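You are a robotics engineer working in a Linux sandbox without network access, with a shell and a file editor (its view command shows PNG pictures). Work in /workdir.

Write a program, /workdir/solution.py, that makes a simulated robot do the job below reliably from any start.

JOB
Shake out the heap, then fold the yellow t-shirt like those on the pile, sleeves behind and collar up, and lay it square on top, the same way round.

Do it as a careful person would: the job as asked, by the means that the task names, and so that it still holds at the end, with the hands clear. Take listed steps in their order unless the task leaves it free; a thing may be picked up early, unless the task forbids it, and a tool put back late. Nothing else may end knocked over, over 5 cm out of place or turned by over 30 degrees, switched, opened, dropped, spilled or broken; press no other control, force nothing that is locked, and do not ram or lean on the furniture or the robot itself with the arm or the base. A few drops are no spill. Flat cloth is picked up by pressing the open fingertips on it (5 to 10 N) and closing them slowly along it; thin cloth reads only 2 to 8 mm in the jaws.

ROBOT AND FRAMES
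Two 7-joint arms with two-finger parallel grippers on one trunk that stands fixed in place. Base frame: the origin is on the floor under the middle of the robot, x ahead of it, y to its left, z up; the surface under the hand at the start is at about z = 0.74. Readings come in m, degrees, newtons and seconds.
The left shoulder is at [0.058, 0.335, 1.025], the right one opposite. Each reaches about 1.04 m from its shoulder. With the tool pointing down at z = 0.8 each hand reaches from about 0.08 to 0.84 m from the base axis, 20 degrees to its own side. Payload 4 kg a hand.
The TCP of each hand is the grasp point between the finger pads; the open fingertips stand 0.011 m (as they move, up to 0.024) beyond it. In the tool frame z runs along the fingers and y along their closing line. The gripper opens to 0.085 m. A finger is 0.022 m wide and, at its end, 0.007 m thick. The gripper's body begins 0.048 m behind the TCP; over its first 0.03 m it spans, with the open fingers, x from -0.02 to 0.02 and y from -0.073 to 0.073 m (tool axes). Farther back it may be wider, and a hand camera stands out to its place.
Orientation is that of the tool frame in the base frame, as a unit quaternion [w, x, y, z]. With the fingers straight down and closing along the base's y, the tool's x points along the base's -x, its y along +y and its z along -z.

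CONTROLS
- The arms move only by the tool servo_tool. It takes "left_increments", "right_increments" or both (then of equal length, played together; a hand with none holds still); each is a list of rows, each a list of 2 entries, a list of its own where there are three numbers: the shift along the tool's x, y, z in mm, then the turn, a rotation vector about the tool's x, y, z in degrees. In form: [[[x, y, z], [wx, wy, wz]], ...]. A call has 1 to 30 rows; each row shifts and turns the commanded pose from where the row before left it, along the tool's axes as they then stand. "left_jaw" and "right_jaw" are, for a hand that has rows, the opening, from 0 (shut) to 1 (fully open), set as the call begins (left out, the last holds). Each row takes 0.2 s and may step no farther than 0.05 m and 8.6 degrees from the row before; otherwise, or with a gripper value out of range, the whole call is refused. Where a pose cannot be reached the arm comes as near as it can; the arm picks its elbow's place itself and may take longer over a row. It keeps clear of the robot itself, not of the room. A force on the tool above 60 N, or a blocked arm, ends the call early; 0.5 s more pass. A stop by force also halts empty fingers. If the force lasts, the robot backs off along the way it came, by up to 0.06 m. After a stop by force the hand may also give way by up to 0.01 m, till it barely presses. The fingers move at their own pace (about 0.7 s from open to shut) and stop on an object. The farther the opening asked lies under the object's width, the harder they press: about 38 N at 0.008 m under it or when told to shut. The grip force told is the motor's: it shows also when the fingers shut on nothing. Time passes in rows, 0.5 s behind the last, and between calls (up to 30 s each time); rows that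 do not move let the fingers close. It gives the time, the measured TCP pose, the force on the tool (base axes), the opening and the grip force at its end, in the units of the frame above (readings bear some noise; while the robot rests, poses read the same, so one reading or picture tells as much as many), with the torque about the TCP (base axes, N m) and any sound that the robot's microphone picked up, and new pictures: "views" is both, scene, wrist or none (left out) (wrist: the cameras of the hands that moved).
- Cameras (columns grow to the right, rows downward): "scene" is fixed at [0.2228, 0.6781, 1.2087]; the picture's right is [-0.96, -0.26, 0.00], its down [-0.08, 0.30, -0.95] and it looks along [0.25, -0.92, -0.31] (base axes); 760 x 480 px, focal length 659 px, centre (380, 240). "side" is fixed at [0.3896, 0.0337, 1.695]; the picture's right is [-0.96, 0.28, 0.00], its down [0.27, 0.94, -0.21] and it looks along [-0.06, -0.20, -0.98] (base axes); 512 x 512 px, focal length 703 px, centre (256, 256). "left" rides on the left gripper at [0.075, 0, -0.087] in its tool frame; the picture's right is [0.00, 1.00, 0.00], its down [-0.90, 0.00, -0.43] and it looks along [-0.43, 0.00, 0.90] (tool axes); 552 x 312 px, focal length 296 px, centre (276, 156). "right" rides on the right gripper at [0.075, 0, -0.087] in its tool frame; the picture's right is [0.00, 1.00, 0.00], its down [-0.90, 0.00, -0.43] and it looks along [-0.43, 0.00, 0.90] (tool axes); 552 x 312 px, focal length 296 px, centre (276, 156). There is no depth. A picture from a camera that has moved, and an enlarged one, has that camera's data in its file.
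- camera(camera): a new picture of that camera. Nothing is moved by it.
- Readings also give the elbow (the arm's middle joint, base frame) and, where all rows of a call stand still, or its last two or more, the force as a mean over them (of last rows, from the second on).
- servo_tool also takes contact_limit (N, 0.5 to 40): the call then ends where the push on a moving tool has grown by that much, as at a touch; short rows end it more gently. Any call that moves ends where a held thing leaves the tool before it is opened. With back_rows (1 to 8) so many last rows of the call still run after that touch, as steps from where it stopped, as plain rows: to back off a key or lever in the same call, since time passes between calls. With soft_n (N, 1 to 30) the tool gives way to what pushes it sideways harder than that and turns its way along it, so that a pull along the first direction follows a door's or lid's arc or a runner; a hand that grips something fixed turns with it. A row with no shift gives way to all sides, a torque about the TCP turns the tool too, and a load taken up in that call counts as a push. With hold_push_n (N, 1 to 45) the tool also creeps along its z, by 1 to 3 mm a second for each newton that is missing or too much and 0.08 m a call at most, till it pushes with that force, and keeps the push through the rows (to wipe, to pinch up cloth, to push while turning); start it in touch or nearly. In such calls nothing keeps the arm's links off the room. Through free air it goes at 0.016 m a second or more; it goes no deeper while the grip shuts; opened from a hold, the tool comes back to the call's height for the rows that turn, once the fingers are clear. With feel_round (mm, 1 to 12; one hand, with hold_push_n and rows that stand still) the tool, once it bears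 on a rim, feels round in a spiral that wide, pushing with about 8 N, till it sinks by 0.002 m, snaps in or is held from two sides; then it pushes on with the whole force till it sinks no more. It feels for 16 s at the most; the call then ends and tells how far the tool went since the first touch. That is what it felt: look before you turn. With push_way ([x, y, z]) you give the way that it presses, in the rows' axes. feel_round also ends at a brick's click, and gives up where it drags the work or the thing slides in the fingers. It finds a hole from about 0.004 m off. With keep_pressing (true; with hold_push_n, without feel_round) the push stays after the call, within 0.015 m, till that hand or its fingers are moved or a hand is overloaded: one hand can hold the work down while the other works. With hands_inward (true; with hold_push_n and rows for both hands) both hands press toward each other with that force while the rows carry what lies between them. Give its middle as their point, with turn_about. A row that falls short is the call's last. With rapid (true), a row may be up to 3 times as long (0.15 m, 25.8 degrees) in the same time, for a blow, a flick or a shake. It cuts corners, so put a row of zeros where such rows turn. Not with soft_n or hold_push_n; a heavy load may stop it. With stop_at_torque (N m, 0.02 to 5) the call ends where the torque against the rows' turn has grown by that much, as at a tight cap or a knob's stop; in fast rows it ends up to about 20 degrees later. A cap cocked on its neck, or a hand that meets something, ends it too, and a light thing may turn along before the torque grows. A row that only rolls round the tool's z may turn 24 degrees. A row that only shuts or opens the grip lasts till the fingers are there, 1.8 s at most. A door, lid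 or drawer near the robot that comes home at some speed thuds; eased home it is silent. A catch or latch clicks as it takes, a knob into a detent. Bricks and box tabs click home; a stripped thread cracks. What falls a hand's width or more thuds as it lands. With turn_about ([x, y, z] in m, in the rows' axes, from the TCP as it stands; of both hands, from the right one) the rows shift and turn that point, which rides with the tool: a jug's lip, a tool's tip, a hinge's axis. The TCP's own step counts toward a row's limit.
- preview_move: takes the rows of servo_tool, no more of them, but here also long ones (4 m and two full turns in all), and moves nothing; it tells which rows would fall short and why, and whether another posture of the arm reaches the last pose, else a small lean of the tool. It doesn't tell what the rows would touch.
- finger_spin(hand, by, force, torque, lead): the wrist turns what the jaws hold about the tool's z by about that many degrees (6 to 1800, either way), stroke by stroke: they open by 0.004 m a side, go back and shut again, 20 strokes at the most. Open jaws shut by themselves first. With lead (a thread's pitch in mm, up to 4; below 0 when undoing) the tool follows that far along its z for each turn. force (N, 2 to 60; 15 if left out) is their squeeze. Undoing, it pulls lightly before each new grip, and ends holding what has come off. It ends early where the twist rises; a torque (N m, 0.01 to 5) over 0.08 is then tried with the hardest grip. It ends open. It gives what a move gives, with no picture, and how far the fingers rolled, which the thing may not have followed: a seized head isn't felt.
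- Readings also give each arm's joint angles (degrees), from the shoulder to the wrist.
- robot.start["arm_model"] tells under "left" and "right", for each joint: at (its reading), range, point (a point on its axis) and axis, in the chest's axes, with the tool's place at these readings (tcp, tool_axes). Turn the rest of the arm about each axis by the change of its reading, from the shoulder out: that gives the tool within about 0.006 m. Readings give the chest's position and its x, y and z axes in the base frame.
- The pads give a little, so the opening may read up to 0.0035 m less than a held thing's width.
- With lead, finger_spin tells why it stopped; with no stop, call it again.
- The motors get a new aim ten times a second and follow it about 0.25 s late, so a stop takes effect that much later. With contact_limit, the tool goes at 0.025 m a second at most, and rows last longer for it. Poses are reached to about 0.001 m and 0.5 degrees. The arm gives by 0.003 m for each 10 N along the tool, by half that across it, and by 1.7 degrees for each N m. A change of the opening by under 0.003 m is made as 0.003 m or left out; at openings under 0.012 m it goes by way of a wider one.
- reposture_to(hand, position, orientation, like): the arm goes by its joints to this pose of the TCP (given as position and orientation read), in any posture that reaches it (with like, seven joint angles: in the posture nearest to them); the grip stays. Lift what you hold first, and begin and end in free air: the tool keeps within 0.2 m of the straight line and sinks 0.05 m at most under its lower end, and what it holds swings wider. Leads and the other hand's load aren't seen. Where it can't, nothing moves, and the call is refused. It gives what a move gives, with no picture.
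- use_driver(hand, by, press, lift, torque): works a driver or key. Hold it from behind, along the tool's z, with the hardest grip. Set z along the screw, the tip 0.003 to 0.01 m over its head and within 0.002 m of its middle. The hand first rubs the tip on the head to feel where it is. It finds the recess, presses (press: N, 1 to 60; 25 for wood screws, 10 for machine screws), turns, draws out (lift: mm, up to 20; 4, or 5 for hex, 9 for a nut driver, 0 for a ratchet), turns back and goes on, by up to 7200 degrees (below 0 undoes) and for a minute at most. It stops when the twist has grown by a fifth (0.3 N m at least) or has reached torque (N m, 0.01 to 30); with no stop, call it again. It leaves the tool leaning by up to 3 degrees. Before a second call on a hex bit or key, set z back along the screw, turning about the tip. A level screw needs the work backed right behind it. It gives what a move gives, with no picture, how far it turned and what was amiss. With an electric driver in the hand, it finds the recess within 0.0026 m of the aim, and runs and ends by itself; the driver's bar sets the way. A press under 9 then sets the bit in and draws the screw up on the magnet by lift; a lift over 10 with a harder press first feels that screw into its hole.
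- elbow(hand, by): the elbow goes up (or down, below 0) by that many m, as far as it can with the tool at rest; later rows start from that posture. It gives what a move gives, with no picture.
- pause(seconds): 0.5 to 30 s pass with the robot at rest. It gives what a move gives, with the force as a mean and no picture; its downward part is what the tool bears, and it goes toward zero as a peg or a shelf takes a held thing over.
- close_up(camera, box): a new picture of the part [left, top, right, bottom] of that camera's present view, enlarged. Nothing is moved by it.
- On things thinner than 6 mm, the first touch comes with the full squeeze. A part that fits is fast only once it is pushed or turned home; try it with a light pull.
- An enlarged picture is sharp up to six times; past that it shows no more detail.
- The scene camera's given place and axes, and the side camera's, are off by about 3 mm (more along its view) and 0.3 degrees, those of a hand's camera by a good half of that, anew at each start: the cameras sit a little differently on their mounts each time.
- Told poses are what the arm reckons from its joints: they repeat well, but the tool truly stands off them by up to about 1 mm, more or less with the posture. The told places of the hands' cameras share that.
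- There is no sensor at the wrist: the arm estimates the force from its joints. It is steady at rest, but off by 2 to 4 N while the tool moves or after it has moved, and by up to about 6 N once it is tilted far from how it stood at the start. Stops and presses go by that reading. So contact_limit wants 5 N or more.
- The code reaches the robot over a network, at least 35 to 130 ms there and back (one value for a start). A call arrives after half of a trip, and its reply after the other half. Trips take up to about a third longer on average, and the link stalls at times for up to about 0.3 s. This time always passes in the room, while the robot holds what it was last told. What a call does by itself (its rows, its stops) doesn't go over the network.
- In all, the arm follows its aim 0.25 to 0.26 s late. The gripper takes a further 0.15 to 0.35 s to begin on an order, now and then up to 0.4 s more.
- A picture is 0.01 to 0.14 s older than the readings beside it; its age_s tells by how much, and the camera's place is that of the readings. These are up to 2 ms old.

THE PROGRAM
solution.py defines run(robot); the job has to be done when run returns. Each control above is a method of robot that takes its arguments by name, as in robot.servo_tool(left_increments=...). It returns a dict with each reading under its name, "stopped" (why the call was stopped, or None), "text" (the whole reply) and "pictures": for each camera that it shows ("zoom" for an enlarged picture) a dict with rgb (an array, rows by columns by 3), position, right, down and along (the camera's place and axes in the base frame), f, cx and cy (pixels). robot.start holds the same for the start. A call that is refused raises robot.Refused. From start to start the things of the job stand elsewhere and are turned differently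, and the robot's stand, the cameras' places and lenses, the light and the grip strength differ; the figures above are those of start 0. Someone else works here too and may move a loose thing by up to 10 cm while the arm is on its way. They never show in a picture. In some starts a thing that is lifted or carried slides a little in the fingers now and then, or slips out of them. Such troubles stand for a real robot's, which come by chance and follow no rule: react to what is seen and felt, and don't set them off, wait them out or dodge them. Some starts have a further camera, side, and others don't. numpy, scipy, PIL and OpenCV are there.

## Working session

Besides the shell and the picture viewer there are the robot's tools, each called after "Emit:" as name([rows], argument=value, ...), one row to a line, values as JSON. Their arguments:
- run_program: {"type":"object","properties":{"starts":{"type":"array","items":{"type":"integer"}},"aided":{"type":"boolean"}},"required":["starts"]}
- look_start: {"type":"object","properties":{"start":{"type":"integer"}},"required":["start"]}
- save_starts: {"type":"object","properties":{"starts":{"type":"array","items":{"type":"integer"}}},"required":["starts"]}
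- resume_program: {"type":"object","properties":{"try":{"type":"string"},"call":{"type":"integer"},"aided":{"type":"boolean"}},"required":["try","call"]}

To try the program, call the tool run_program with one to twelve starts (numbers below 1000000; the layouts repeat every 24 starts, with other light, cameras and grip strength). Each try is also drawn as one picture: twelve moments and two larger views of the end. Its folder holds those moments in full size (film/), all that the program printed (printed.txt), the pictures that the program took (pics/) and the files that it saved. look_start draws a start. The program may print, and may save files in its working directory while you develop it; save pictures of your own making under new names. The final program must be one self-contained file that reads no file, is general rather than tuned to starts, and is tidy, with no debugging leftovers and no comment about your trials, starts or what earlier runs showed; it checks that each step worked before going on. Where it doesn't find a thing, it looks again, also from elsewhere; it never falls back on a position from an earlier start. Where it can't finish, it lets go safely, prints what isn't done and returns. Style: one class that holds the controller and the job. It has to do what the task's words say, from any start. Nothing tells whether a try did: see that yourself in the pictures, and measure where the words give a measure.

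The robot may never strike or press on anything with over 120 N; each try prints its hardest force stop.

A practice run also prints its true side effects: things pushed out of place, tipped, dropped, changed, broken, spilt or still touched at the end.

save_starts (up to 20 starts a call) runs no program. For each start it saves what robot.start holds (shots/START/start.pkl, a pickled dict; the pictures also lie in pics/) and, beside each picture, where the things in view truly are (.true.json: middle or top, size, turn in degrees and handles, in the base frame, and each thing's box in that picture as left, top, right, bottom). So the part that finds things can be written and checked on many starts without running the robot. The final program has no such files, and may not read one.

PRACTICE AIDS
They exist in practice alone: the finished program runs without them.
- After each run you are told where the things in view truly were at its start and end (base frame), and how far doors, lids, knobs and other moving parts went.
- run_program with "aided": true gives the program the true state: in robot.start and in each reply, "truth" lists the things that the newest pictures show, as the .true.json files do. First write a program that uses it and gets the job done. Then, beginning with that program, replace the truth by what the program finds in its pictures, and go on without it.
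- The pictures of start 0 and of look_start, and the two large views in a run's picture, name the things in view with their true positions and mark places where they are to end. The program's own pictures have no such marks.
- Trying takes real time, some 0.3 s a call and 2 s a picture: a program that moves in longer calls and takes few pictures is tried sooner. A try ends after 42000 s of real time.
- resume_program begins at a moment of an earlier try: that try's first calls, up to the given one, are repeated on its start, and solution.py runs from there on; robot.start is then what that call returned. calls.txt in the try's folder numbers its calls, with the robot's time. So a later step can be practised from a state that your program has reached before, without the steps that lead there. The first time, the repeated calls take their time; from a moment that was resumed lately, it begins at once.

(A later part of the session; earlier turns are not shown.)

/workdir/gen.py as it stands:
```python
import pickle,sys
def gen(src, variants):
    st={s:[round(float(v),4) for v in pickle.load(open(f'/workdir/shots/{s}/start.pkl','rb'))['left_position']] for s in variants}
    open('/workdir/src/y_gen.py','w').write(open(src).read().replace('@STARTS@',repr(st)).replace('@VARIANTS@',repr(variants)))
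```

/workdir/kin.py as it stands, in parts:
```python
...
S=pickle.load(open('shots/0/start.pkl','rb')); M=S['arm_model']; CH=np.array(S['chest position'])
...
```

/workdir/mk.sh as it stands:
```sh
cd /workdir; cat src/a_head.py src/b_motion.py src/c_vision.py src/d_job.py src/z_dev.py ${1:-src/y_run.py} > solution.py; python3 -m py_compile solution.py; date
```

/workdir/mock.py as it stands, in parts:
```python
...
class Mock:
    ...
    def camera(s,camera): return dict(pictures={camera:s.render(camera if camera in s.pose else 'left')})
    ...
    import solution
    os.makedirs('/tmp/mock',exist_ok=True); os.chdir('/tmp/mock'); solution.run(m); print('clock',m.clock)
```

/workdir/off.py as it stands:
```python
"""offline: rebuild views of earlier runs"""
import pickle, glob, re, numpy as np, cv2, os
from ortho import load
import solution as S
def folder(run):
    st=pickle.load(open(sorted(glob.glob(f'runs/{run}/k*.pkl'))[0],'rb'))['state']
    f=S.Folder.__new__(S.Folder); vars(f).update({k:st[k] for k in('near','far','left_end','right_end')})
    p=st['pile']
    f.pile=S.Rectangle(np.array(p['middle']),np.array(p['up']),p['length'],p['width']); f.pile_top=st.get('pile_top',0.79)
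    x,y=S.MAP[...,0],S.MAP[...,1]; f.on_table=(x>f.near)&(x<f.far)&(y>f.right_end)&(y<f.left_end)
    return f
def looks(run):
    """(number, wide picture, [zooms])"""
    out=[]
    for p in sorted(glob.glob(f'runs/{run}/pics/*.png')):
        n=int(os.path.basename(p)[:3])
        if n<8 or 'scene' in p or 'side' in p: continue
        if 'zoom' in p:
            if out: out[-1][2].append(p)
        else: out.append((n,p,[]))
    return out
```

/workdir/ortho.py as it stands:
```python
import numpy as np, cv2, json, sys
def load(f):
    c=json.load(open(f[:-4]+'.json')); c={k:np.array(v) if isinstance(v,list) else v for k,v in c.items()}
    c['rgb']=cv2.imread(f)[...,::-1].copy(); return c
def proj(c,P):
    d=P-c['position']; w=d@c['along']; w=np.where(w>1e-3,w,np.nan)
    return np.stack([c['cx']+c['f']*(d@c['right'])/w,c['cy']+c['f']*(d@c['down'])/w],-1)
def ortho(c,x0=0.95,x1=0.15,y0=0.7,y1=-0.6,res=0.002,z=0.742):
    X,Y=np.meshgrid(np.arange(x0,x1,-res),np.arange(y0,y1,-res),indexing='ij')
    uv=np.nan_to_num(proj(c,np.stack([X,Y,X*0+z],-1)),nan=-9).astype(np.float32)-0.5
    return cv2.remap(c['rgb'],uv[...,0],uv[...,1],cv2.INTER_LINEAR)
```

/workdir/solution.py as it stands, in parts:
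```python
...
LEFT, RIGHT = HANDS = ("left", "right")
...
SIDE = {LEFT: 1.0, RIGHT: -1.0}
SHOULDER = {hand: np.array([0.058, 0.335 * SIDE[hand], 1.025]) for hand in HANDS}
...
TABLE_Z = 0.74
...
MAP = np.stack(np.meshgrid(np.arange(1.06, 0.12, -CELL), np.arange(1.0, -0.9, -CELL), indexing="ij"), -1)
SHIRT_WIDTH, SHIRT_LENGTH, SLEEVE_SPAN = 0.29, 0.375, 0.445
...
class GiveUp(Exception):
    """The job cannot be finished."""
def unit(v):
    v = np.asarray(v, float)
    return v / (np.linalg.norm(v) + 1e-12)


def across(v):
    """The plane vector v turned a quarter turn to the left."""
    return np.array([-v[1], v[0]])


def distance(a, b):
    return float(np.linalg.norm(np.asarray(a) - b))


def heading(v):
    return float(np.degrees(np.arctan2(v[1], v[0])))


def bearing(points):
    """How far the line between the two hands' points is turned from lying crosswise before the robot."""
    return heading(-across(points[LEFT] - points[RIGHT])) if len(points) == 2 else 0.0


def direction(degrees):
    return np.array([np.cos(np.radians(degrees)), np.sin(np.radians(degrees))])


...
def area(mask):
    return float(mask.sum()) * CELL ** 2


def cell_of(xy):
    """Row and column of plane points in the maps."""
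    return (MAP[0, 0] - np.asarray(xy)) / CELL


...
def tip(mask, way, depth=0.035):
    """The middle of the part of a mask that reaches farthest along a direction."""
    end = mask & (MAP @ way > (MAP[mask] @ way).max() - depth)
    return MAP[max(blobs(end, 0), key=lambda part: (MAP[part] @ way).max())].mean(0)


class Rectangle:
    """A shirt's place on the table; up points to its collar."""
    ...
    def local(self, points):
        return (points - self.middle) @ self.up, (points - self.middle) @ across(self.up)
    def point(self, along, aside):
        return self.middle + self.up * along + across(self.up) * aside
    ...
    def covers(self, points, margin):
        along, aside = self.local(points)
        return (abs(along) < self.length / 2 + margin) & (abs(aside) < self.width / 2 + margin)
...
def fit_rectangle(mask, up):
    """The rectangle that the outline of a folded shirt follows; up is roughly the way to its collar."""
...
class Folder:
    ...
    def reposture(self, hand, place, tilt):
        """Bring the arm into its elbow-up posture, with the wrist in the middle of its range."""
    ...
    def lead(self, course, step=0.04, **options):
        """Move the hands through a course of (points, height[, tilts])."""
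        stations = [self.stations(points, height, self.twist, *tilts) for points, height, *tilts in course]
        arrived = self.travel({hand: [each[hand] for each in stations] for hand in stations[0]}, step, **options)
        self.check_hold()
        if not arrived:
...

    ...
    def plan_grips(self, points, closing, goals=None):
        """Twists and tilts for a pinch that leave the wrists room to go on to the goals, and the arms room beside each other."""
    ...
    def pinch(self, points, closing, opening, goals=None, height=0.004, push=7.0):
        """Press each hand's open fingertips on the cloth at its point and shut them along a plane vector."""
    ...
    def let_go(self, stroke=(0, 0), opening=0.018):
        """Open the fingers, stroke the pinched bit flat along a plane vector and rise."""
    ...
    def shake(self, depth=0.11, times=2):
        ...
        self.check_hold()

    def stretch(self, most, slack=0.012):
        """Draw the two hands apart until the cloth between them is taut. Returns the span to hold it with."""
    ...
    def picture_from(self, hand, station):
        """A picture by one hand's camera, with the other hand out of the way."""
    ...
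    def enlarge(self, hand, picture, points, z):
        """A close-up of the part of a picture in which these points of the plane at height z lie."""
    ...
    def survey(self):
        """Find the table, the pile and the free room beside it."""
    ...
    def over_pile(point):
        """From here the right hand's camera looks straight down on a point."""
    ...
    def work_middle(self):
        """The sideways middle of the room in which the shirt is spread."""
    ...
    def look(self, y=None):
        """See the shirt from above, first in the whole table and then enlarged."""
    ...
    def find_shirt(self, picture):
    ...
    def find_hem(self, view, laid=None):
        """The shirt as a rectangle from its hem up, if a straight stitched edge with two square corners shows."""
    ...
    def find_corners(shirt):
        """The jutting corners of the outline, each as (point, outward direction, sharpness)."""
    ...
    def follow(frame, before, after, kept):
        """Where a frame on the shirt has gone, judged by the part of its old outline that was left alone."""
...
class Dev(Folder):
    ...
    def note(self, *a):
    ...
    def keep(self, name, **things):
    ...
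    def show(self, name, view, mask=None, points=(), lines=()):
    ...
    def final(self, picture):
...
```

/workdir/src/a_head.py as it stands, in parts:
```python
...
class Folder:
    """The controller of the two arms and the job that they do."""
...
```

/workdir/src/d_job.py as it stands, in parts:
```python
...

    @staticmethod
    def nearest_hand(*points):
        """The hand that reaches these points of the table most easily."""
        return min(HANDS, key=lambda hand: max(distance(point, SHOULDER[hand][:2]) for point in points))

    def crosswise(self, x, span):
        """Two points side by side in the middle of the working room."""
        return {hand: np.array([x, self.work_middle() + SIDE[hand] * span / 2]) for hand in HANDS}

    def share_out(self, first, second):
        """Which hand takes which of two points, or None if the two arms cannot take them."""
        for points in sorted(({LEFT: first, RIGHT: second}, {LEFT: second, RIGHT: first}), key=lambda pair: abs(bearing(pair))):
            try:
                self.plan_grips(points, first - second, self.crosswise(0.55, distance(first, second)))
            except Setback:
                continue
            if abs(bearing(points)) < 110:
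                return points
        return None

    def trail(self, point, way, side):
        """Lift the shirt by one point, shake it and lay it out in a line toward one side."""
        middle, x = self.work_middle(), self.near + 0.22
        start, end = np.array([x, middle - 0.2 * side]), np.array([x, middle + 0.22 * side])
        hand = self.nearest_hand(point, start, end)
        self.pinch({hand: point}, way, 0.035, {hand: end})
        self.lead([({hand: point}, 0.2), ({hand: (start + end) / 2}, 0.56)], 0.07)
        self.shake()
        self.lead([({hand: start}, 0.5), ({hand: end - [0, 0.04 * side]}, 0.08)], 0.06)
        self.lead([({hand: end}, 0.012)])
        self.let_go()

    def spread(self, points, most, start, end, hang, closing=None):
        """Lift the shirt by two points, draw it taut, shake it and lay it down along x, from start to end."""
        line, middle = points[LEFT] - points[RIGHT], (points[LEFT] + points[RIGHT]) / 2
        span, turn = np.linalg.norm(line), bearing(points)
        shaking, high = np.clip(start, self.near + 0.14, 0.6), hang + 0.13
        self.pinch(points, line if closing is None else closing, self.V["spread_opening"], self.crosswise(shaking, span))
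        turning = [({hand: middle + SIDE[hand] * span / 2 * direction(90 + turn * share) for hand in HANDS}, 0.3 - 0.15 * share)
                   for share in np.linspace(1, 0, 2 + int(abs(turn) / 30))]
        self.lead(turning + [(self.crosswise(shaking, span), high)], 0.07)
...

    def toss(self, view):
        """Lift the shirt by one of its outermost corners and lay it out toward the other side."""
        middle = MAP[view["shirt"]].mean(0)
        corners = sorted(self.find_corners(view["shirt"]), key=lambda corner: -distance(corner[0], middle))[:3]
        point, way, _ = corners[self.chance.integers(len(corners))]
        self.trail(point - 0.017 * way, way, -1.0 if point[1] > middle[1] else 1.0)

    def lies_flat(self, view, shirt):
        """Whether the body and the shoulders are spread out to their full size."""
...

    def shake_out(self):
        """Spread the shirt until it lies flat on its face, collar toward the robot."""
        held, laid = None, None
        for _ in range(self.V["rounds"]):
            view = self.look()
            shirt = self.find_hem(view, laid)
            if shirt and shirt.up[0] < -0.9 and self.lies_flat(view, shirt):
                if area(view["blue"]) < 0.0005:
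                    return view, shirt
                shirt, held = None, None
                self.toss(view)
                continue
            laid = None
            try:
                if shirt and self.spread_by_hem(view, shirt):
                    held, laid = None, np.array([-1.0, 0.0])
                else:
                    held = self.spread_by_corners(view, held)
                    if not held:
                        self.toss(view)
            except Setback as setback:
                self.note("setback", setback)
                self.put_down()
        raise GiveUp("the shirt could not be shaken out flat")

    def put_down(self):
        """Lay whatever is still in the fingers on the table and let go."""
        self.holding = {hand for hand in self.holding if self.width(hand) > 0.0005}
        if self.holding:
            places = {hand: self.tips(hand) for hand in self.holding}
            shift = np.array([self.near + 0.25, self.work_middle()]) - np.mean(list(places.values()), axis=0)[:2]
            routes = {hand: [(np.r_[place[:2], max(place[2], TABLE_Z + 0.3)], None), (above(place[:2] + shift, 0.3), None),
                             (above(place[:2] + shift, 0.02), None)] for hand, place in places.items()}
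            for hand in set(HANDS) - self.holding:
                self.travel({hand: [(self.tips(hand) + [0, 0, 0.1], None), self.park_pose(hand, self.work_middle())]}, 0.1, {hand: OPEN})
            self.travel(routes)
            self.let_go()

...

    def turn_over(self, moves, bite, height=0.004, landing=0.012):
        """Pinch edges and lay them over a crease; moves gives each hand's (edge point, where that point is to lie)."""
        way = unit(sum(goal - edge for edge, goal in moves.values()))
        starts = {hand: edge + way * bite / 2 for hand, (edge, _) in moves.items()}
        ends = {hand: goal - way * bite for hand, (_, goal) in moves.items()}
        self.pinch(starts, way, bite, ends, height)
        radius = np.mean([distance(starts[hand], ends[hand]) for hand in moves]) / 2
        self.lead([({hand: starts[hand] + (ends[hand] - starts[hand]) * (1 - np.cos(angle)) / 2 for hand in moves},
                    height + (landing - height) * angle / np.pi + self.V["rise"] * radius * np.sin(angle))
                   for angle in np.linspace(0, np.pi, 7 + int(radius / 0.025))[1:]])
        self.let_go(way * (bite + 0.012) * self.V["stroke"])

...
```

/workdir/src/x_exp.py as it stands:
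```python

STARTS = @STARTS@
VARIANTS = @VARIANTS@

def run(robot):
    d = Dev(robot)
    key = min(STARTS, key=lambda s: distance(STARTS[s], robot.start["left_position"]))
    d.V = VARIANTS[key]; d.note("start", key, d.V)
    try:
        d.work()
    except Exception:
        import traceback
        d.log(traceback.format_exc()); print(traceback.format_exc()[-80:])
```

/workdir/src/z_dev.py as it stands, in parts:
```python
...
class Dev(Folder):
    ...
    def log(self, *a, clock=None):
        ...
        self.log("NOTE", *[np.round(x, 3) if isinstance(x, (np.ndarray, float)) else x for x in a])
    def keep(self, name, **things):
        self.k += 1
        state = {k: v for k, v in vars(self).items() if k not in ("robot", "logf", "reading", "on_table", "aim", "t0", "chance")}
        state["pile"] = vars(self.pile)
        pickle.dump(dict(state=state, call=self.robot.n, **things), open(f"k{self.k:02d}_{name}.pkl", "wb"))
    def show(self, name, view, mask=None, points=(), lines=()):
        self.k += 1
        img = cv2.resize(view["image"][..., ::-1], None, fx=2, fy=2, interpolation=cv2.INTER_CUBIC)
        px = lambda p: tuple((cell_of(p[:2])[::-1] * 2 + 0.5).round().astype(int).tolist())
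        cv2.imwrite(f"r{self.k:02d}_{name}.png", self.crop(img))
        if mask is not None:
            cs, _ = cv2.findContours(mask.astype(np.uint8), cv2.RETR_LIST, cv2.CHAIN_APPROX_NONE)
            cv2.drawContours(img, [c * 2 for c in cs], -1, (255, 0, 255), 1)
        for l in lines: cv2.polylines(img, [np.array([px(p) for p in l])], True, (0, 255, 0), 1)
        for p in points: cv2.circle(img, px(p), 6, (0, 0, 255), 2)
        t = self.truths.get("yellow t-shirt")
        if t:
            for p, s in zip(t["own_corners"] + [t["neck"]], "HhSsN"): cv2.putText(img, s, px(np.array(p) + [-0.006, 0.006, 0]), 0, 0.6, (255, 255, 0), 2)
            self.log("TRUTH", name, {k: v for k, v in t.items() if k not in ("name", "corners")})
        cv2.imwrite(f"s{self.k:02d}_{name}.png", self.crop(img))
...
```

View /workdir/v/m.png

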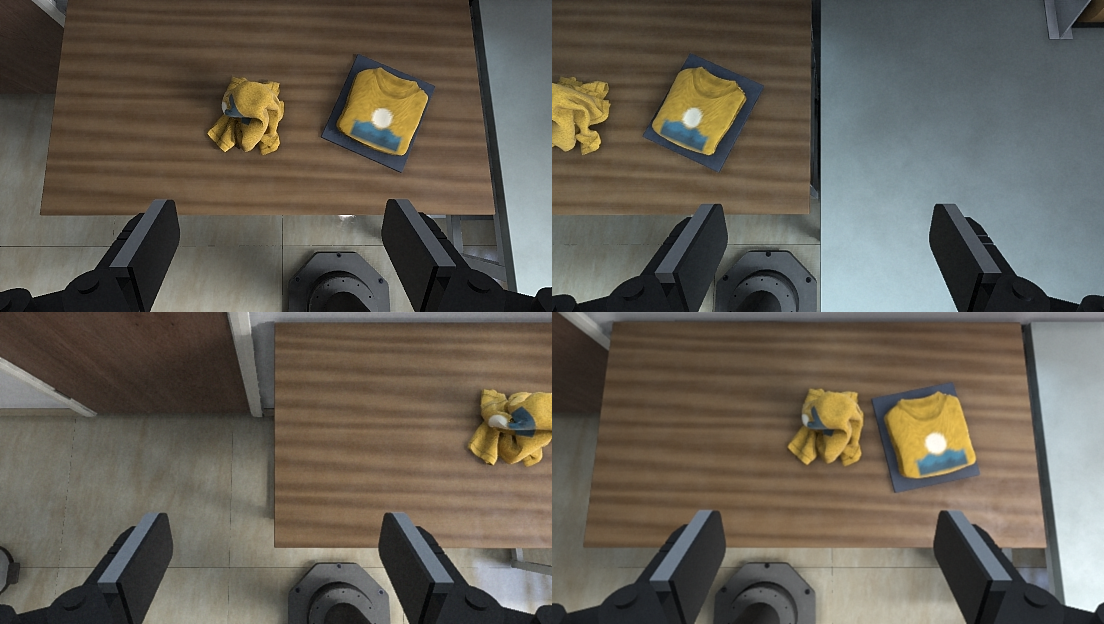

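```bash
cd /workdir && cp -r src src_v2 && python3 - <<'E'
s=open('src/d_job.py').read()
head=s[:s.index('    def crosswise')]
new='''    @staticmethod
    def pair(middle, turn, span):
        """Two points for the hands, their line turned so far from lying crosswise."""
        return {hand: middle + SIDE[hand] * span / 2 * direction(90 + turn) for hand in HANDS}

    def swing(self, points, middle, turn, heights):
        """A course that carries two points to another middle and turn without changing their span."""
        start, first, span = (points[LEFT] + points[RIGHT]) / 2, bearing(points), distance(*points.values())
        return [(self.pair(start + (middle - start) * share, first + (turn - first) * share, span), np.interp(share, (0, 1), heights))
                for share in np.linspace(0, 1, 2 + int(abs(turn - first) / 25))]

    def share_out(self, first, second, closing, goals):
        """Which hand takes which of two points, or None if the two arms cannot take them."""
        for points in sorted(({LEFT: first, RIGHT: second}, {LEFT: second, RIGHT: first}), key=lambda pair: abs(bearing(pair))):
            try:
                self.plan_grips(points, closing, goals)
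            except Setback:
                continue
            if abs(bearing(points)) < 110:
                return points
        return None

    def trail(self, point, way, side):
        """Lift the shirt by one point, shake it and lay it out in a line toward one side."""
        middle, x = self.work_middle(), self.near + 0.22
        start, end = np.array([x, middle - 0.2 * side]), np.array([x, middle + 0.22 * side])
        hand = self.nearest_hand(point, start, end)
        self.pinch({hand: point}, way, 0.035, {hand: end})
        self.lead([({hand: point}, 0.2), ({hand: (start + end) / 2}, 0.56)], 0.07)
        self.shake()
        self.lead([({hand: start}, 0.5), ({hand: end - [0, 0.04 * side]}, 0.08)], 0.06)
        self.lead([({hand: end}, 0.012)])
        self.let_go()

    def spread(self, first, second, closing, most, hang, start, end):
        """Lift the shirt by two points, draw it taut, shake it and lay it down from start to end."""
        way = unit(end - start)
        turn, shaking, high = heading(way * np.sign(way[0])), np.array([min(self.near + 0.28, 0.6), self.work_middle()]), hang + 0.13
        points = self.share_out(first, second, closing, self.pair(end, turn, distance(first, second)))
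        if points is None:
            return None
        self.pinch(points, closing, 0.03, self.pair(end, turn, distance(first, second)))
        self.lead(self.swing(points, shaking, turn, (0.17, high)), 0.07)
        span = self.stretch(max(most, distance(first, second)))
        self.note("span", span)
        self.lead([(self.pair(shaking, turn, span), high)])
        self.shake()
        self.lead([(self.pair(start, turn, span), hang + 0.03), (self.pair(end - 0.09 * way, turn, span), 0.07)], 0.06)
        self.lead([(self.pair(end - 0.03 * way, turn, span), 0.025), (self.pair(end, turn, span), 0.01)], 0.03)
        self.let_go()
        return self.pair(end, turn, span)

    def spread_by_hem(self, view, shirt):
        """Take the two corners of the hem and lay the shirt out in its place for folding."""
        corners = []
        for side in (1, -1):
            way = unit(side * across(shirt.up) - shirt.up)
            near_hem = view["shirt"] & (shirt.local(MAP)[0] < 0.05 - shirt.length / 2)
            corners.append(tip(near_hem, way, 0.006) + shirt.up * 0.008 - side * across(shirt.up) * 0.012)
        self.show("hem", view, view["shirt"], corners, [shirt.corners()])
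        place = self.flat_place
        return self.spread(*corners, corners[0] - corners[1], SHIRT_WIDTH - 0.035, SHIRT_LENGTH - 0.01,
                           place.point(place.length / 2 + self.V["drag"], 0), place.point(-place.length / 2, 0))

    def spread_by_corners(self, view, held):
        """Take the two corners that lie farthest apart, but not the two that were held last."""
        corners = [(point - 0.017 * way, sharpness) for point, way, sharpness in self.find_corners(view["shirt"])
                   if not self.pile.covers(point, 0.035)]
        pairs = sorted(itertools.combinations(corners, 2), key=lambda pair: -np.hypot(*(pair[0][0] - pair[1][0]) * (1, 1.05)) - pair[0][1] - pair[1][1])
        self.show("corners", view, view["shirt"], [c[0] for c in corners], [[pairs[0][0][0], pairs[0][1][0]]])
        start, end = (np.array([self.near + x, self.work_middle()]) for x in (0.44, 0.08))
        for (first, _), (second, _) in pairs[:6]:
            if held and all(min(distance(point, other) for other in held.values()) < 0.06 for point in (first, second)):
                continue
            ends = self.spread(first, second, across(first - second), SLEEVE_SPAN + 0.02, 0.3, start, end) if distance(first, second) > 0.14 else None
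            if ends:
                return ends
        return None

'''
mid=s[s.index('    def toss'):s.index('    def shake_out')]
so='''    def shake_out(self):
        """Spread the shirt until it lies flat on its back."""
        held, laid = None, None
        for _ in range(self.V["rounds"]):
            view = self.look()
            shirt = self.find_hem(view, laid)
            self.show("look", view, view["shirt"], [], [shirt.corners()] if shirt else [])
            if shirt and shirt.up @ self.flat_place.up > 0.95 and self.lies_flat(view, shirt):
                if area(view["blue"]) > 0.002:
                    return view, shirt
                shirt, held = None, None
                self.toss(view)
                continue
            laid = None
            try:
                if shirt and self.spread_by_hem(view, shirt):
                    held, laid = None, self.flat_place.up
                else:
                    held = self.spread_by_corners(view, held)
                    if not held:
                        self.toss(view)
            except Setback as setback:
                self.note("setback", setback)
                self.put_down()
        raise GiveUp("the shirt could not be shaken out flat")

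'''
pd=s[s.index('    def put_down'):s.index('    def turn_over')]
fold='''    def grip_side_crease(self, view, shirt, side, goal):
        """Pinch the two ends of the line along which one side is to be folded. Returns the points and how far along they lie."""
        crease = side * (self.pile.width / 2 + self.V["crease"])
        line = view["shirt"] & (abs(shirt.local(MAP)[1] - crease) < 0.004)
        along = shirt.local(MAP[line])[0]
        inset = 0.011 if self.V["side_closing"] == "across" else 0.017
        ends = along.max() - inset - 0.002, along.min() + inset
        closing = across(shirt.up) if self.V["side_closing"] == "across" else shirt.up
        along = dict(zip(HANDS if shirt.up[1] > 0 else HANDS[::-1], ends))
        points = {hand: shirt.point(along[hand], crease) for hand in HANDS}
        self.show("side", view, view["shirt"], points.values(), [Rectangle(shirt.middle, shirt.up, shirt.length, self.pile.width).corners()])
        self.pinch(points, closing, self.V["side_bite"], {hand: goal.point(along[hand], crease) for hand in HANDS})
        if self.V["side_closing"] != "across":
            along = {hand: value - np.sign(value) * 0.006 for hand, value in along.items()}
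        return points, along, abs(crease)

    def fold_sides(self, view, shirt):
        """Lift the shirt along one side's crease and lay it down to and fro, so that both sleeves come to lie behind."""
        side, place = self.V["side"], self.strip_place
        points, along, crease = self.grip_side_crease(view, shirt, side, place)
        flap = SLEEVE_SPAN / 2 - crease

        def line(aside, frame=place):
            return {hand: frame.point(along[hand], side * aside) for hand in HANDS}

        high = 2 * crease + flap + 0.05
        start = line(flap - crease + 0.03)
        self.lead([(line(crease - 0.1, shirt), 0.14)] + self.swing(line(crease - 0.14, shirt), (start[LEFT] + start[RIGHT]) / 2, bearing(start), (high - 0.05, high)))
        self.robot.camera(camera="scene")
        turn, over = 2 * crease + self.V["z_height"], self.V["z_over"]
        self.lead([(start, high - 0.03), (line(-crease - over), turn)], 0.025)
        self.robot.camera(camera="scene")
        self.tuck(line, crease, [(line(-crease + 0.04), turn - 0.012)], side * across(place.up))

    def tuck(self, line, crease, course, out):
        tilt = dict.fromkeys(HANDS, -out * self.V["side_tilt"])
        self.lead(course + [(line(crease - 0.035), 0.045, tilt), (line(crease - 0.004), 0.012, tilt)], 0.025)
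        self.let_go(out * 0.012 * (self.V["side_tilt"] > 0))

    def tuck_side(self, view, shirt, side):
        points, along, crease = self.grip_side_crease(view, shirt, side, shirt)

        def line(aside):
            return {hand: shirt.point(along[hand], side * aside) for hand in HANDS}

        self.lead([(line(crease - 0.06), 0.075), (line(-crease + 0.01), 0.162)], 0.03)
        self.robot.camera(camera="scene")
        self.tuck(line, crease, [(line(-crease + 0.045), 0.14)], side * across(shirt.up))

    def stack(self, view, strip):
        """Lift the strip across its middle, so that it hangs folded in half, and lay it on the pile, collar first."""
        pile, rise, hang = self.pile, self.pile_top - TABLE_Z, self.V["hang"]
        crease = strip.length / 2 - hang
        along, aside = strip.local(MAP[view["shirt"]])
        band = aside[abs(along - crease) < 0.012]
        asides = {LEFT: band.max() - self.V["inset"], RIGHT: band.min() + self.V["inset"]}
        points = {hand: strip.point(crease, asides[hand]) for hand in HANDS}
        span = asides[LEFT] - asides[RIGHT] - (0.008 if self.V["half_closing"] != "along" else 0)
        self.show("carry", view, view["shirt"], points.values(), [strip.corners()])

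        def on_pile(along):
            return self.pair(pile.point(along, 0), heading(pile.up), span)

        half = pile.length / 2
        self.pinch(points, strip.up if self.V["half_closing"] == "along" else across(strip.up), self.V["half_bite"], on_pile(half), 0.008)
        end, high = -half + 0.012, hang + rise + 0.04
        first = end + hang + self.V["pile_drag"]
        self.lead(self.swing(points, pile.point(first, 0), heading(pile.up), (high, high)))
        self.robot.camera(camera="scene")
        tilt = dict.fromkeys(HANDS, pile.up * self.V["half_tilt"])
        self.lead([(on_pile(first), hang + rise + 0.005), (on_pile(end + 0.035), rise + 0.05, tilt), (on_pile(end), rise + 0.018, tilt)], 0.025)
        self.robot.camera(camera="scene")
        self.let_go(-pile.up * 0.015 * (self.V["half_tilt"] > 0), 0.024)

    def work(self):
        self.survey()
        self.note(self.near, self.far, self.right_end, self.left_end, self.pile, self.pile_top, self.work_middle())
        middle = np.array([self.near + 0.25, self.work_middle()])
        self.flat_place = Rectangle(middle, direction(self.V["flat_turn"]), SHIRT_LENGTH, SHIRT_WIDTH)
        self.strip_place = Rectangle(middle - [0.02, 0], direction(self.V["strip_turn"]), SHIRT_LENGTH, self.pile.width)
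        view, shirt = self.shake_out()
        self.keep("flat")
        if self.V["mode"] == "Z":
            self.fold_sides(view, shirt)
            up = self.strip_place.up
        else:
            side = self.V["side"]
            self.tuck_side(view, shirt, side)
            before, view = view, self.look()
            shirt = self.follow(shirt, before["shirt"], view["shirt"], lambda along, aside: side * aside < 0.06)
            self.tuck_side(view, shirt, -side)
            up = shirt.up
        view = self.look()
        strip = fit_rectangle(view["shirt"], up)
        self.note(strip)
        self.keep("strip")
        self.stack(view, strip)
        picture = self.picture_from(RIGHT, self.over_pile(self.pile.middle))
        picture = self.enlarge(RIGHT, picture, Rectangle(self.pile.middle, self.pile.up, 0.26, 0.26).corners(), self.pile_top)
        self.final(picture)
'''
open('src/d_job.py','w').write(head+new+mid+so+pd+fold)
E
cat > t7.py <<'E'
from off import *
import solution as S
f=folder('010_start21')
n,w,z=looks('010_start21')[0]; v=f.find_shirt(load(z[0]))
import itertools
c=[(p-0.017*w,s) for p,w,s in f.find_corners(v['shirt'])]
pairs=sorted(itertools.combinations(c,2),key=lambda pair:-np.hypot(*(pair[0][0]-pair[1][0])*(1,1.05))-pair[0][1]-pair[1][1])
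for a,b in pairs[:4]:
    pts={'left':a[0],'right':b[0]} if a[0][1]>b[0][1] else {'left':b[0],'right':a[0]}
    print(pts,round(S.distance(a[0],b[0]),3),round(a[1],3),round(b[1],3),round(S.bearing(pts)))
    for cl in (a[0]-b[0],S.across(a[0]-b[0])):
        try: print('  ',f.plan_grips(pts,cl,f.pair(np.array([.3,.1]),0,.2))[0])
        except S.Setback as e: print('  ',e)
E
sh mk.sh src/y_gen.py; python3 t7.py; grep -a -m1 -A3 'TRUTH corners' runs/010_start21/log.txt | cut -c1-250
```

```text
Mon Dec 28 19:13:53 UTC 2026
[   37  22.9] TRUTH corners {'centre': [0.552, 0.013, 0.774], 'top_z': 0.854, 'own_corners': [[0.463, -0.041, 0.742], [0.556, -0.02, 0.741], [0.644, -0.019, 0.743], [0.486, 0.093, 0.741]], 'lies_open': 0.22, 'neck': [0.631, 0.085, 0.751]}
[   42  26.4] #9 servo_tool rows=6 {'rapid': True, 'left_jaw': 0.3529411764705882, 'right_jaw': 0.3529411764705882} | l 0.6218 0.0750 0.9071 F 0.3 -0.1 -0.5 w 29.9 | r 0.4815 -0.0450 0.9073 F 0.5 -0.7 -2.1 w 30.4 
[   63  28.0] #10 servo_tool rows=5 {} | l 0.6219 0.0753 0.7685 F 0.4 0.2 1.6 w 29.9 | r 0.4822 -0.0464 0.7681 F 0.5 -1.0 2.3 w 30.4 
[   99  29.2] #11 servo_tool rows=3 {'hold_push_n': 7.0} | l 0.6224 0.0755 0.7672 F -1.1 1.2 6.5 w 29.9 | r 0.4823 -0.0466 0.7673 F 0.5 -0.4 5.8 w 30.4 Traceback (most recent call last):
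  File "/workdir/t7.py", line 3, in <module>
    f=folder('010_start21')
  File "/workdir/off.py", line 6, in folder
    st=pickle.load(open(sorted(glob.glob(f'runs/{run}/k*.pkl'))[0],'rb'))['state']
                        ~~~~~~~~~~~~~~~~~~~~~~~~~~~~~~~~~~~~~~~^^^
IndexError: list index out of range
```

```bash
cd /workdir && python3 - <<'E'
s=open('off.py').read()
a=s.index('def folder'); b=s.index('def looks')
s=s[:a]+'''def folder(run):
    l=[l for l in open(f'runs/{run}/log.txt') if 'NOTE' in l and 'R([' in l][0].split('NOTE')[1]
    v=[float(x) for x in re.findall(r'-?\\d+\\.\\d*',l)]
    f=S.Folder.__new__(S.Folder); f.near,f.far,f.right_end,f.left_end=v[:4]
    f.pile=S.Rectangle(np.array(v[4:6]),S.direction(v[6]),v[7],v[8]); f.pile_top=v[9]
    x,y=S.MAP[...,0],S.MAP[...,1]; f.on_table=(x>f.near)&(x<f.far)&(y>f.right_end)&(y<f.left_end)
    f.show=f.note=lambda *a:None
    return f
'''+s[b:]
open('off.py','w').write(s)
E
python3 t7.py
```

```text
{'left': array([0.62115285, 0.07407895]), 'right': array([ 0.48298851, -0.04416173])} 0.182 0.012 0.016 -49
   {'left': 180.0, 'right': -180.0}
   {'left': 270.0, 'right': -90.0}
{'left': array([0.48127209, 0.08507286]), 'right': array([ 0.63450007, -0.01873402])} 0.185 0.014 0.012 56
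   {'left': 180.0, 'right': -180.0}
   {'left': 90.0, 'right': -90.0}
{'left': array([0.46460869, 0.05218357]), 'right': array([ 0.63450007, -0.01873402])} 0.184 0.015 0.012 67
   {'left': 180.0, 'right': -180.0}
   {'left': 90.0, 'right': -90.0}
{'left': array([0.62115285, 0.07407895]), 'right': array([ 0.49205388, -0.05251407])} 0.181 0.012 0.011 -46
   {'left': 180.0, 'right': -180.0}
   {'left': 270.0, 'right': -90.0}
```

```bash
cd /workdir && cat > t7.py <<'E'
from off import *
import solution as S, itertools
from scipy import ndimage
res={}
for run in sorted(glob.glob('runs/010_*')+glob.glob('runs/009_start11')+glob.glob('runs/009_start22')):
    run=run[5:]
    try: f=folder(run)
    except Exception: continue
    n,w,z=looks(run)[0]; v=f.find_shirt(load(z[0]))
    t=eval([l for l in open(f'runs/{run}/log.txt') if 'TRUTH' in l][0].split(' ',4)[-1].split(' ',1)[1][0:].strip().split(' ',0)[0][[l for l in open(f'runs/{run}/log.txt') if 'TRUTH' in l][0].split(' ',4)[-1].split(' ',1)[1].strip().index('{'):])['own_corners']
    c=f.find_corners(v['shirt'])
    good=lambda a,b: min(max(S.distance(p,t[3][:2]),S.distance(q,t[2][:2])*3) for p,q in((a,b),(b,a)))<0.065
    for name,inset,ws,wy in [('a',0.017,1,1.05),('b',0,0,1),('c',0,1,1),('d',0,0,1.05),('e',0.017,0,1),('f',0,0,1.1)]:
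        sc=[(np.hypot(*((a[0]-inset*a[1])-(b[0]-inset*b[1]))*(1,wy))+ws*(a[2]+b[2]),good(a[0],b[0])) for a,b in itertools.combinations(c,2)]
        res.setdefault(name,[]).append(round(1000*(max([s for s,g in sc if g]+[0])-max(s for s,g in sc if not g))))
for k,v in res.items(): print(k,v)
E
python3 t7.py
```

```text
a [15, 11, 13, 9, 14, 12, 0, 16, 17, 6, 12, 11]
b [6, 6, 5, 5, 5, 6, 4, 4, 8, 7, 6, 5]
c [11, 9, 12, 11, 9, 10, 3, 14, 11, 10, 13, 10]
d [13, 11, 9, 6, 14, 11, 2, 8, 15, 11, 6, 8]
e [6, 5, 5, 4, 6, 4, 3, 6, 6, 7, 6, 4]
f [19, 15, 13, 8, 14, 16, 0, 14, 16, 14, 7, 12]
```

```bash
cd /workdir && python3 - <<'E'
s=open('src/d_job.py').read()
a=s.index('        corners = [(point - 0.017 * way, sharpness)'); b=s.index('        self.show("corners"')
s=s[:a]+'''        corners = [corner for corner in self.find_corners(view["shirt"]) if not self.pile.covers(corner[0], 0.035)]
        pairs = sorted(itertools.combinations(corners, 2), key=lambda pair: -distance(pair[0][0], pair[1][0]) - pair[0][2] - pair[1][2])
'''+s[b:]
s=s.replace('''        for (first, _), (second, _) in pairs[:6]:
''','''        for pair in pairs[:6]:
            first, second = (point - 0.017 * way for point, way, _ in pair)
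''')
open('src/d_job.py','w').write(s)
E
cat > g1.py <<'E'
from gen import gen
B=dict(rounds=6,drag=0.04,flat_turn=45,strip_turn=30,mode='Z',side=1,crease=-0.002,side_closing='across',side_bite=0.024,z_height=0.0,z_over=0.0,side_tilt=0,
       hang=0.195,inset=0.017,half_closing='along',half_bite=0.026,pile_drag=0.005,half_tilt=0)
def V(**k): return {**B,**k}
VS={
 2:V(),
 3:V(mode='T',flat_turn=40),
 4:V(side_closing='along',side_bite=0.028,half_tilt=30),
 6:V(mode='T',flat_turn=40,side_closing='along',side_bite=0.028,half_bite=0.034),
 8:V(side=-1,side_tilt=30,half_tilt=30),
 12:V(mode='T',flat_turn=40,side_tilt=30,half_tilt=30,side=-1),
 13:V(side_bite=0.032,z_over=0.02,z_height=-0.02,half_bite=0.034),
 16:V(mode='T',flat_turn=40,side_bite=0.032,half_closing='across'),
}
if __name__=='__main__': gen('src/x_exp.py',VS)
E
python3 g1.py; sh mk.sh src/y_gen.py
cat > /tmp/mk.py <<'E'
import sys,os,pickle,numpy as np,cv2
sys.path.insert(0,'/workdir'); os.chdir('/workdir')
from mock import *
import solution as S, g1, off
def tee(R,strip=False):
    h=R.length/2
    P=[(-h,.143),(h-.155,.145),(h-.16,.185),(h-.095,.224),(h-.04,.145),(h,.05),(h-.01,0)] if not strip else [(-h,.087),(h-.02,.087),(h,.05),(h-.01,0)]
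    P=P+[(a,-b) for a,b in P[::-1]]
    m=np.zeros(S.MAP.shape[:2],np.uint8); cv2.fillPoly(m,[np.array([S.cell_of(R.point(*p))[::-1] for p in P]).round().astype(np.int32)],1)
    return dict(shirt=m>0,blue=m>0,image=np.dstack([m*200]*3))
for s in map(int,sys.argv[1:]):
    os.chdir('/workdir')
    m=Mock([]); f=off.folder(f'010_start{s}'); heap=[f.find_shirt(load(l[2][0])) for l in off.looks(f'010_start{s}')[:2]]
    os.makedirs('/tmp/mock',exist_ok=True); os.chdir('/tmp/mock')
    d=S.Dev(m); d.V=g1.VS.get(s,g1.B)
    def survey():
        for h in S.HANDS: d.reposture(h,np.array([0.434,0.28*S.SIDE[h],1.31]),(35,0))
        vars(d).update({k:v for k,v in vars(f).items() if k not in('show','note')})
    d.survey=survey; n=[0]; fh=d.find_hem
    def look(y=None):
        y=d.work_middle(); hand='left' if y>0 else 'right'; y=np.clip(y,S.SHOULDER[hand][1]-.22,S.SHOULDER[hand][1]+.22)
        d.picture_from(hand,(np.array([max(d.near+0.075,0.32),y,1.32]),180.0*S.SIDE[hand],(30,0))); n[0]+=1
        if n[0]<3: return heap[n[0]-1]
        if n[0]==3 or (n[0]==4 and d.V['mode']=='T'): return tee(d.flat_place)
        return tee(d.strip_place if d.V['mode']=='Z' else d.flat_place,True)
    d.look=look; d.find_hem=lambda v,l=None: fh(v,l) if n[0]<3 else d.flat_place
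    try: d.work(); print(s,'ok',round(m.clock))
    except Exception as e: import traceback; print(s,traceback.format_exc()[-420:])
    os.system('grep -a setback log.txt')
E
timeout 570 python3 /tmp/mk.py 2 3 4 6 8 12 13 16 2>&1 | cut -c1-150 | awk '/^IK/{n++; if(n<4)print; next}{print $0, (n?"(IK x" n ")":""); n=0}'
```

```text
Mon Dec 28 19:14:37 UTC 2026
2  self.keep("flat") 
    ~~~~~~~~~^^^^^^^^ 
  File "/workdir/solution.py", line 883, in keep 
    pickle.dump(dict(state=state, call=self.robot.n, **things), open(f"k{self.k:02d}_{name}.pkl", "wb")) 
    ~~~~~~~~~~~^^^^^^^^^^^^^^^^^^^^^^^^^^^^^^^^^^^^^^^^^^^^^^^^^^^^^^^^^^^^^^^^^^^^^^^^^^^^^^^^^^^^^^^^^ 
_pickle.PicklingError: Can't pickle <function <lambda> at 0x7fe86124aac0>: attribute lookup <lambda> on __main__ failed 
 
3  self.keep("flat") 
    ~~~~~~~~~^^^^^^^^ 
  File "/workdir/solution.py", line 883, in keep 
    pickle.dump(dict(state=state, call=self.robot.n, **things), open(f"k{self.k:02d}_{name}.pkl", "wb")) 
    ~~~~~~~~~~~^^^^^^^^^^^^^^^^^^^^^^^^^^^^^^^^^^^^^^^^^^^^^^^^^^^^^^^^^^^^^^^^^^^^^^^^^^^^^^^^^^^^^^^^^ 
_pickle.PicklingError: Can't pickle <function <lambda> at 0x7fe86126da80>: attribute lookup <lambda> on __main__ failed 
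 
4  self.keep("flat") 
    ~~~~~~~~~^^^^^^^^ 
  File "/workdir/solution.py", line 883, in keep 
    pickle.dump(dict(state=state, call=self.robot.n, **things), open(f"k{self.k:02d}_{name}.pkl", "wb")) 
    ~~~~~~~~~~~^^^^^^^^^^^^^^^^^^^^^^^^^^^^^^^^^^^^^^^^^^^^^^^^^^^^^^^^^^^^^^^^^^^^^^^^^^^^^^^^^^^^^^^^^ 
_pickle.PicklingError: Can't pickle <function <lambda> at 0x7fe86124aac0>: attribute lookup <lambda> on __main__ failed 
 
6  self.keep("flat") 
    ~~~~~~~~~^^^^^^^^ 
  File "/workdir/solution.py", line 883, in keep 
    pickle.dump(dict(state=state, call=self.robot.n, **things), open(f"k{self.k:02d}_{name}.pkl", "wb")) 
    ~~~~~~~~~~~^^^^^^^^^^^^^^^^^^^^^^^^^^^^^^^^^^^^^^^^^^^^^^^^^^^^^^^^^^^^^^^^^^^^^^^^^^^^^^^^^^^^^^^^^ 
_pickle.PicklingError: Can't pickle <function <lambda> at 0x7fe86126dee0>: attribute lookup <lambda> on __main__ failed 
 
8  self.keep("flat") 
    ~~~~~~~~~^^^^^^^^ 
  File "/workdir/solution.py", line 883, in keep 
    pickle.dump(dict(state=state, call=self.robot.n, **things), open(f"k{self.k:02d}_{name}.pkl", "wb")) 
    ~~~~~~~~~~~^^^^^^^^^^^^^^^^^^^^^^^^^^^^^^^^^^^^^^^^^^^^^^^^^^^^^^^^^^^^^^^^^^^^^^^^^^^^^^^^^^^^^^^^^ 
_pickle.PicklingError: Can't pickle <function <lambda> at 0x7fe86126e160>: attribute lookup <lambda> on __main__ failed 
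 
12  self.keep("flat") 
    ~~~~~~~~~^^^^^^^^ 
  File "/workdir/solution.py", line 883, in keep 
    pickle.dump(dict(state=state, call=self.robot.n, **things), open(f"k{self.k:02d}_{name}.pkl", "wb")) 
    ~~~~~~~~~~~^^^^^^^^^^^^^^^^^^^^^^^^^^^^^^^^^^^^^^^^^^^^^^^^^^^^^^^^^^^^^^^^^^^^^^^^^^^^^^^^^^^^^^^^^ 
_pickle.PicklingError: Can't pickle <function <lambda> at 0x7fe86126dd00>: attribute lookup <lambda> on __main__ failed 
 
13  self.keep("flat") 
    ~~~~~~~~~^^^^^^^^ 
  File "/workdir/solution.py", line 883, in keep 
    pickle.dump(dict(state=state, call=self.robot.n, **things), open(f"k{self.k:02d}_{name}.pkl", "wb")) 
    ~~~~~~~~~~~^^^^^^^^^^^^^^^^^^^^^^^^^^^^^^^^^^^^^^^^^^^^^^^^^^^^^^^^^^^^^^^^^^^^^^^^^^^^^^^^^^^^^^^^^ 
_pickle.PicklingError: Can't pickle <function <lambda> at 0x7fe86126e480>: attribute lookup <lambda> on __main__ failed 
 
16  self.keep("flat") 
    ~~~~~~~~~^^^^^^^^ 
  File "/workdir/solution.py", line 883, in keep 
    pickle.dump(dict(state=state, call=self.robot.n, **things), open(f"k{self.k:02d}_{name}.pkl", "wb")) 
    ~~~~~~~~~~~^^^^^^^^^^^^^^^^^^^^^^^^^^^^^^^^^^^^^^^^^^^^^^^^^^^^^^^^^^^^^^^^^^^^^^^^^^^^^^^^^^^^^^^^^ 
_pickle.PicklingError: Can't pickle <function <lambda> at 0x7fe86126e660>: attribute lookup <lambda> on __main__ failed 
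 
```

```bash
cd /workdir && python3 - <<'E'
s=open('src/z_dev.py').read()
a=s.index('    def keep'); b=s.index('    def show')
s=s[:a]+'''    def keep(self, name):
        self.log("KEEP", name, "call", self.robot.n)
'''+s[b:]
open('src/z_dev.py','w').write(s)
E
sh mk.sh src/y_gen.py; sed -i 's/\[-420:\]/[-160:]/' /tmp/mk.py
cat > mk_run.sh <<'E'
timeout 570 python3 /tmp/mk.py "$@" 2>&1 | cut -c1-150 | awk '/^IK/{n++; if(n<3)print; next}{print $0, (n?"(IK x" n ")":""); n=0}'
E
sh mk_run.sh 2 3 4 6 8 12 13 16
```

```text
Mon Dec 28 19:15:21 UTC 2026
2 ok 85 
3 ok 98 
4 ok 87 
6 ok 98 
IK left [0.703 0.159 0.825] 0.016 3.3 [-160.  -82. -175.    2.   12.  111.  -45.]
IK left [0.712 0.144 0.806] 0.031 6.4 [-158.  -85. -175.    2.   15.  110.  -47.]
8 ok 87 (IK x13)
IK left [0.676 0.168 0.806] 0.018 3.5 [-160.  -85. -175.    2.   12.  115.  -55.]
IK left [0.686 0.157 0.789] 0.024 4.8 [-160.  -86. -175.    2.   11.  113.  -56.]
12 ok 99 (IK x11)
13 ok 86 
16 ok 97 
```

```bash
cd /workdir && sed -i "s/ 8:V(side=-1,side_tilt=30/ 8:V(side_tilt=30/; s/flat_turn=40,side_tilt=30,half_tilt=30,side=-1/flat_turn=40,side_bite=0.018,half_tilt=40,side=-1/; s/13:V(side_bite/13:V(side=-1,side_bite/" g1.py && python3 g1.py && sh mk.sh src/y_gen.py && sh mk_run.sh 8 12 13
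```

```text
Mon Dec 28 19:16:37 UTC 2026
8 ok 87 
IK right [ 0.46  -0.327  0.842] 0.01 2.2 [ -48.   37.  -41.  145. -175.   27.  105.]
IK right [ 0.443 -0.327  0.826] 0.02 4.2 [ -50.   40.  -41.  145. -175.   27.  108.]
12 ok 98 (IK x10)
13 ok 86 
```

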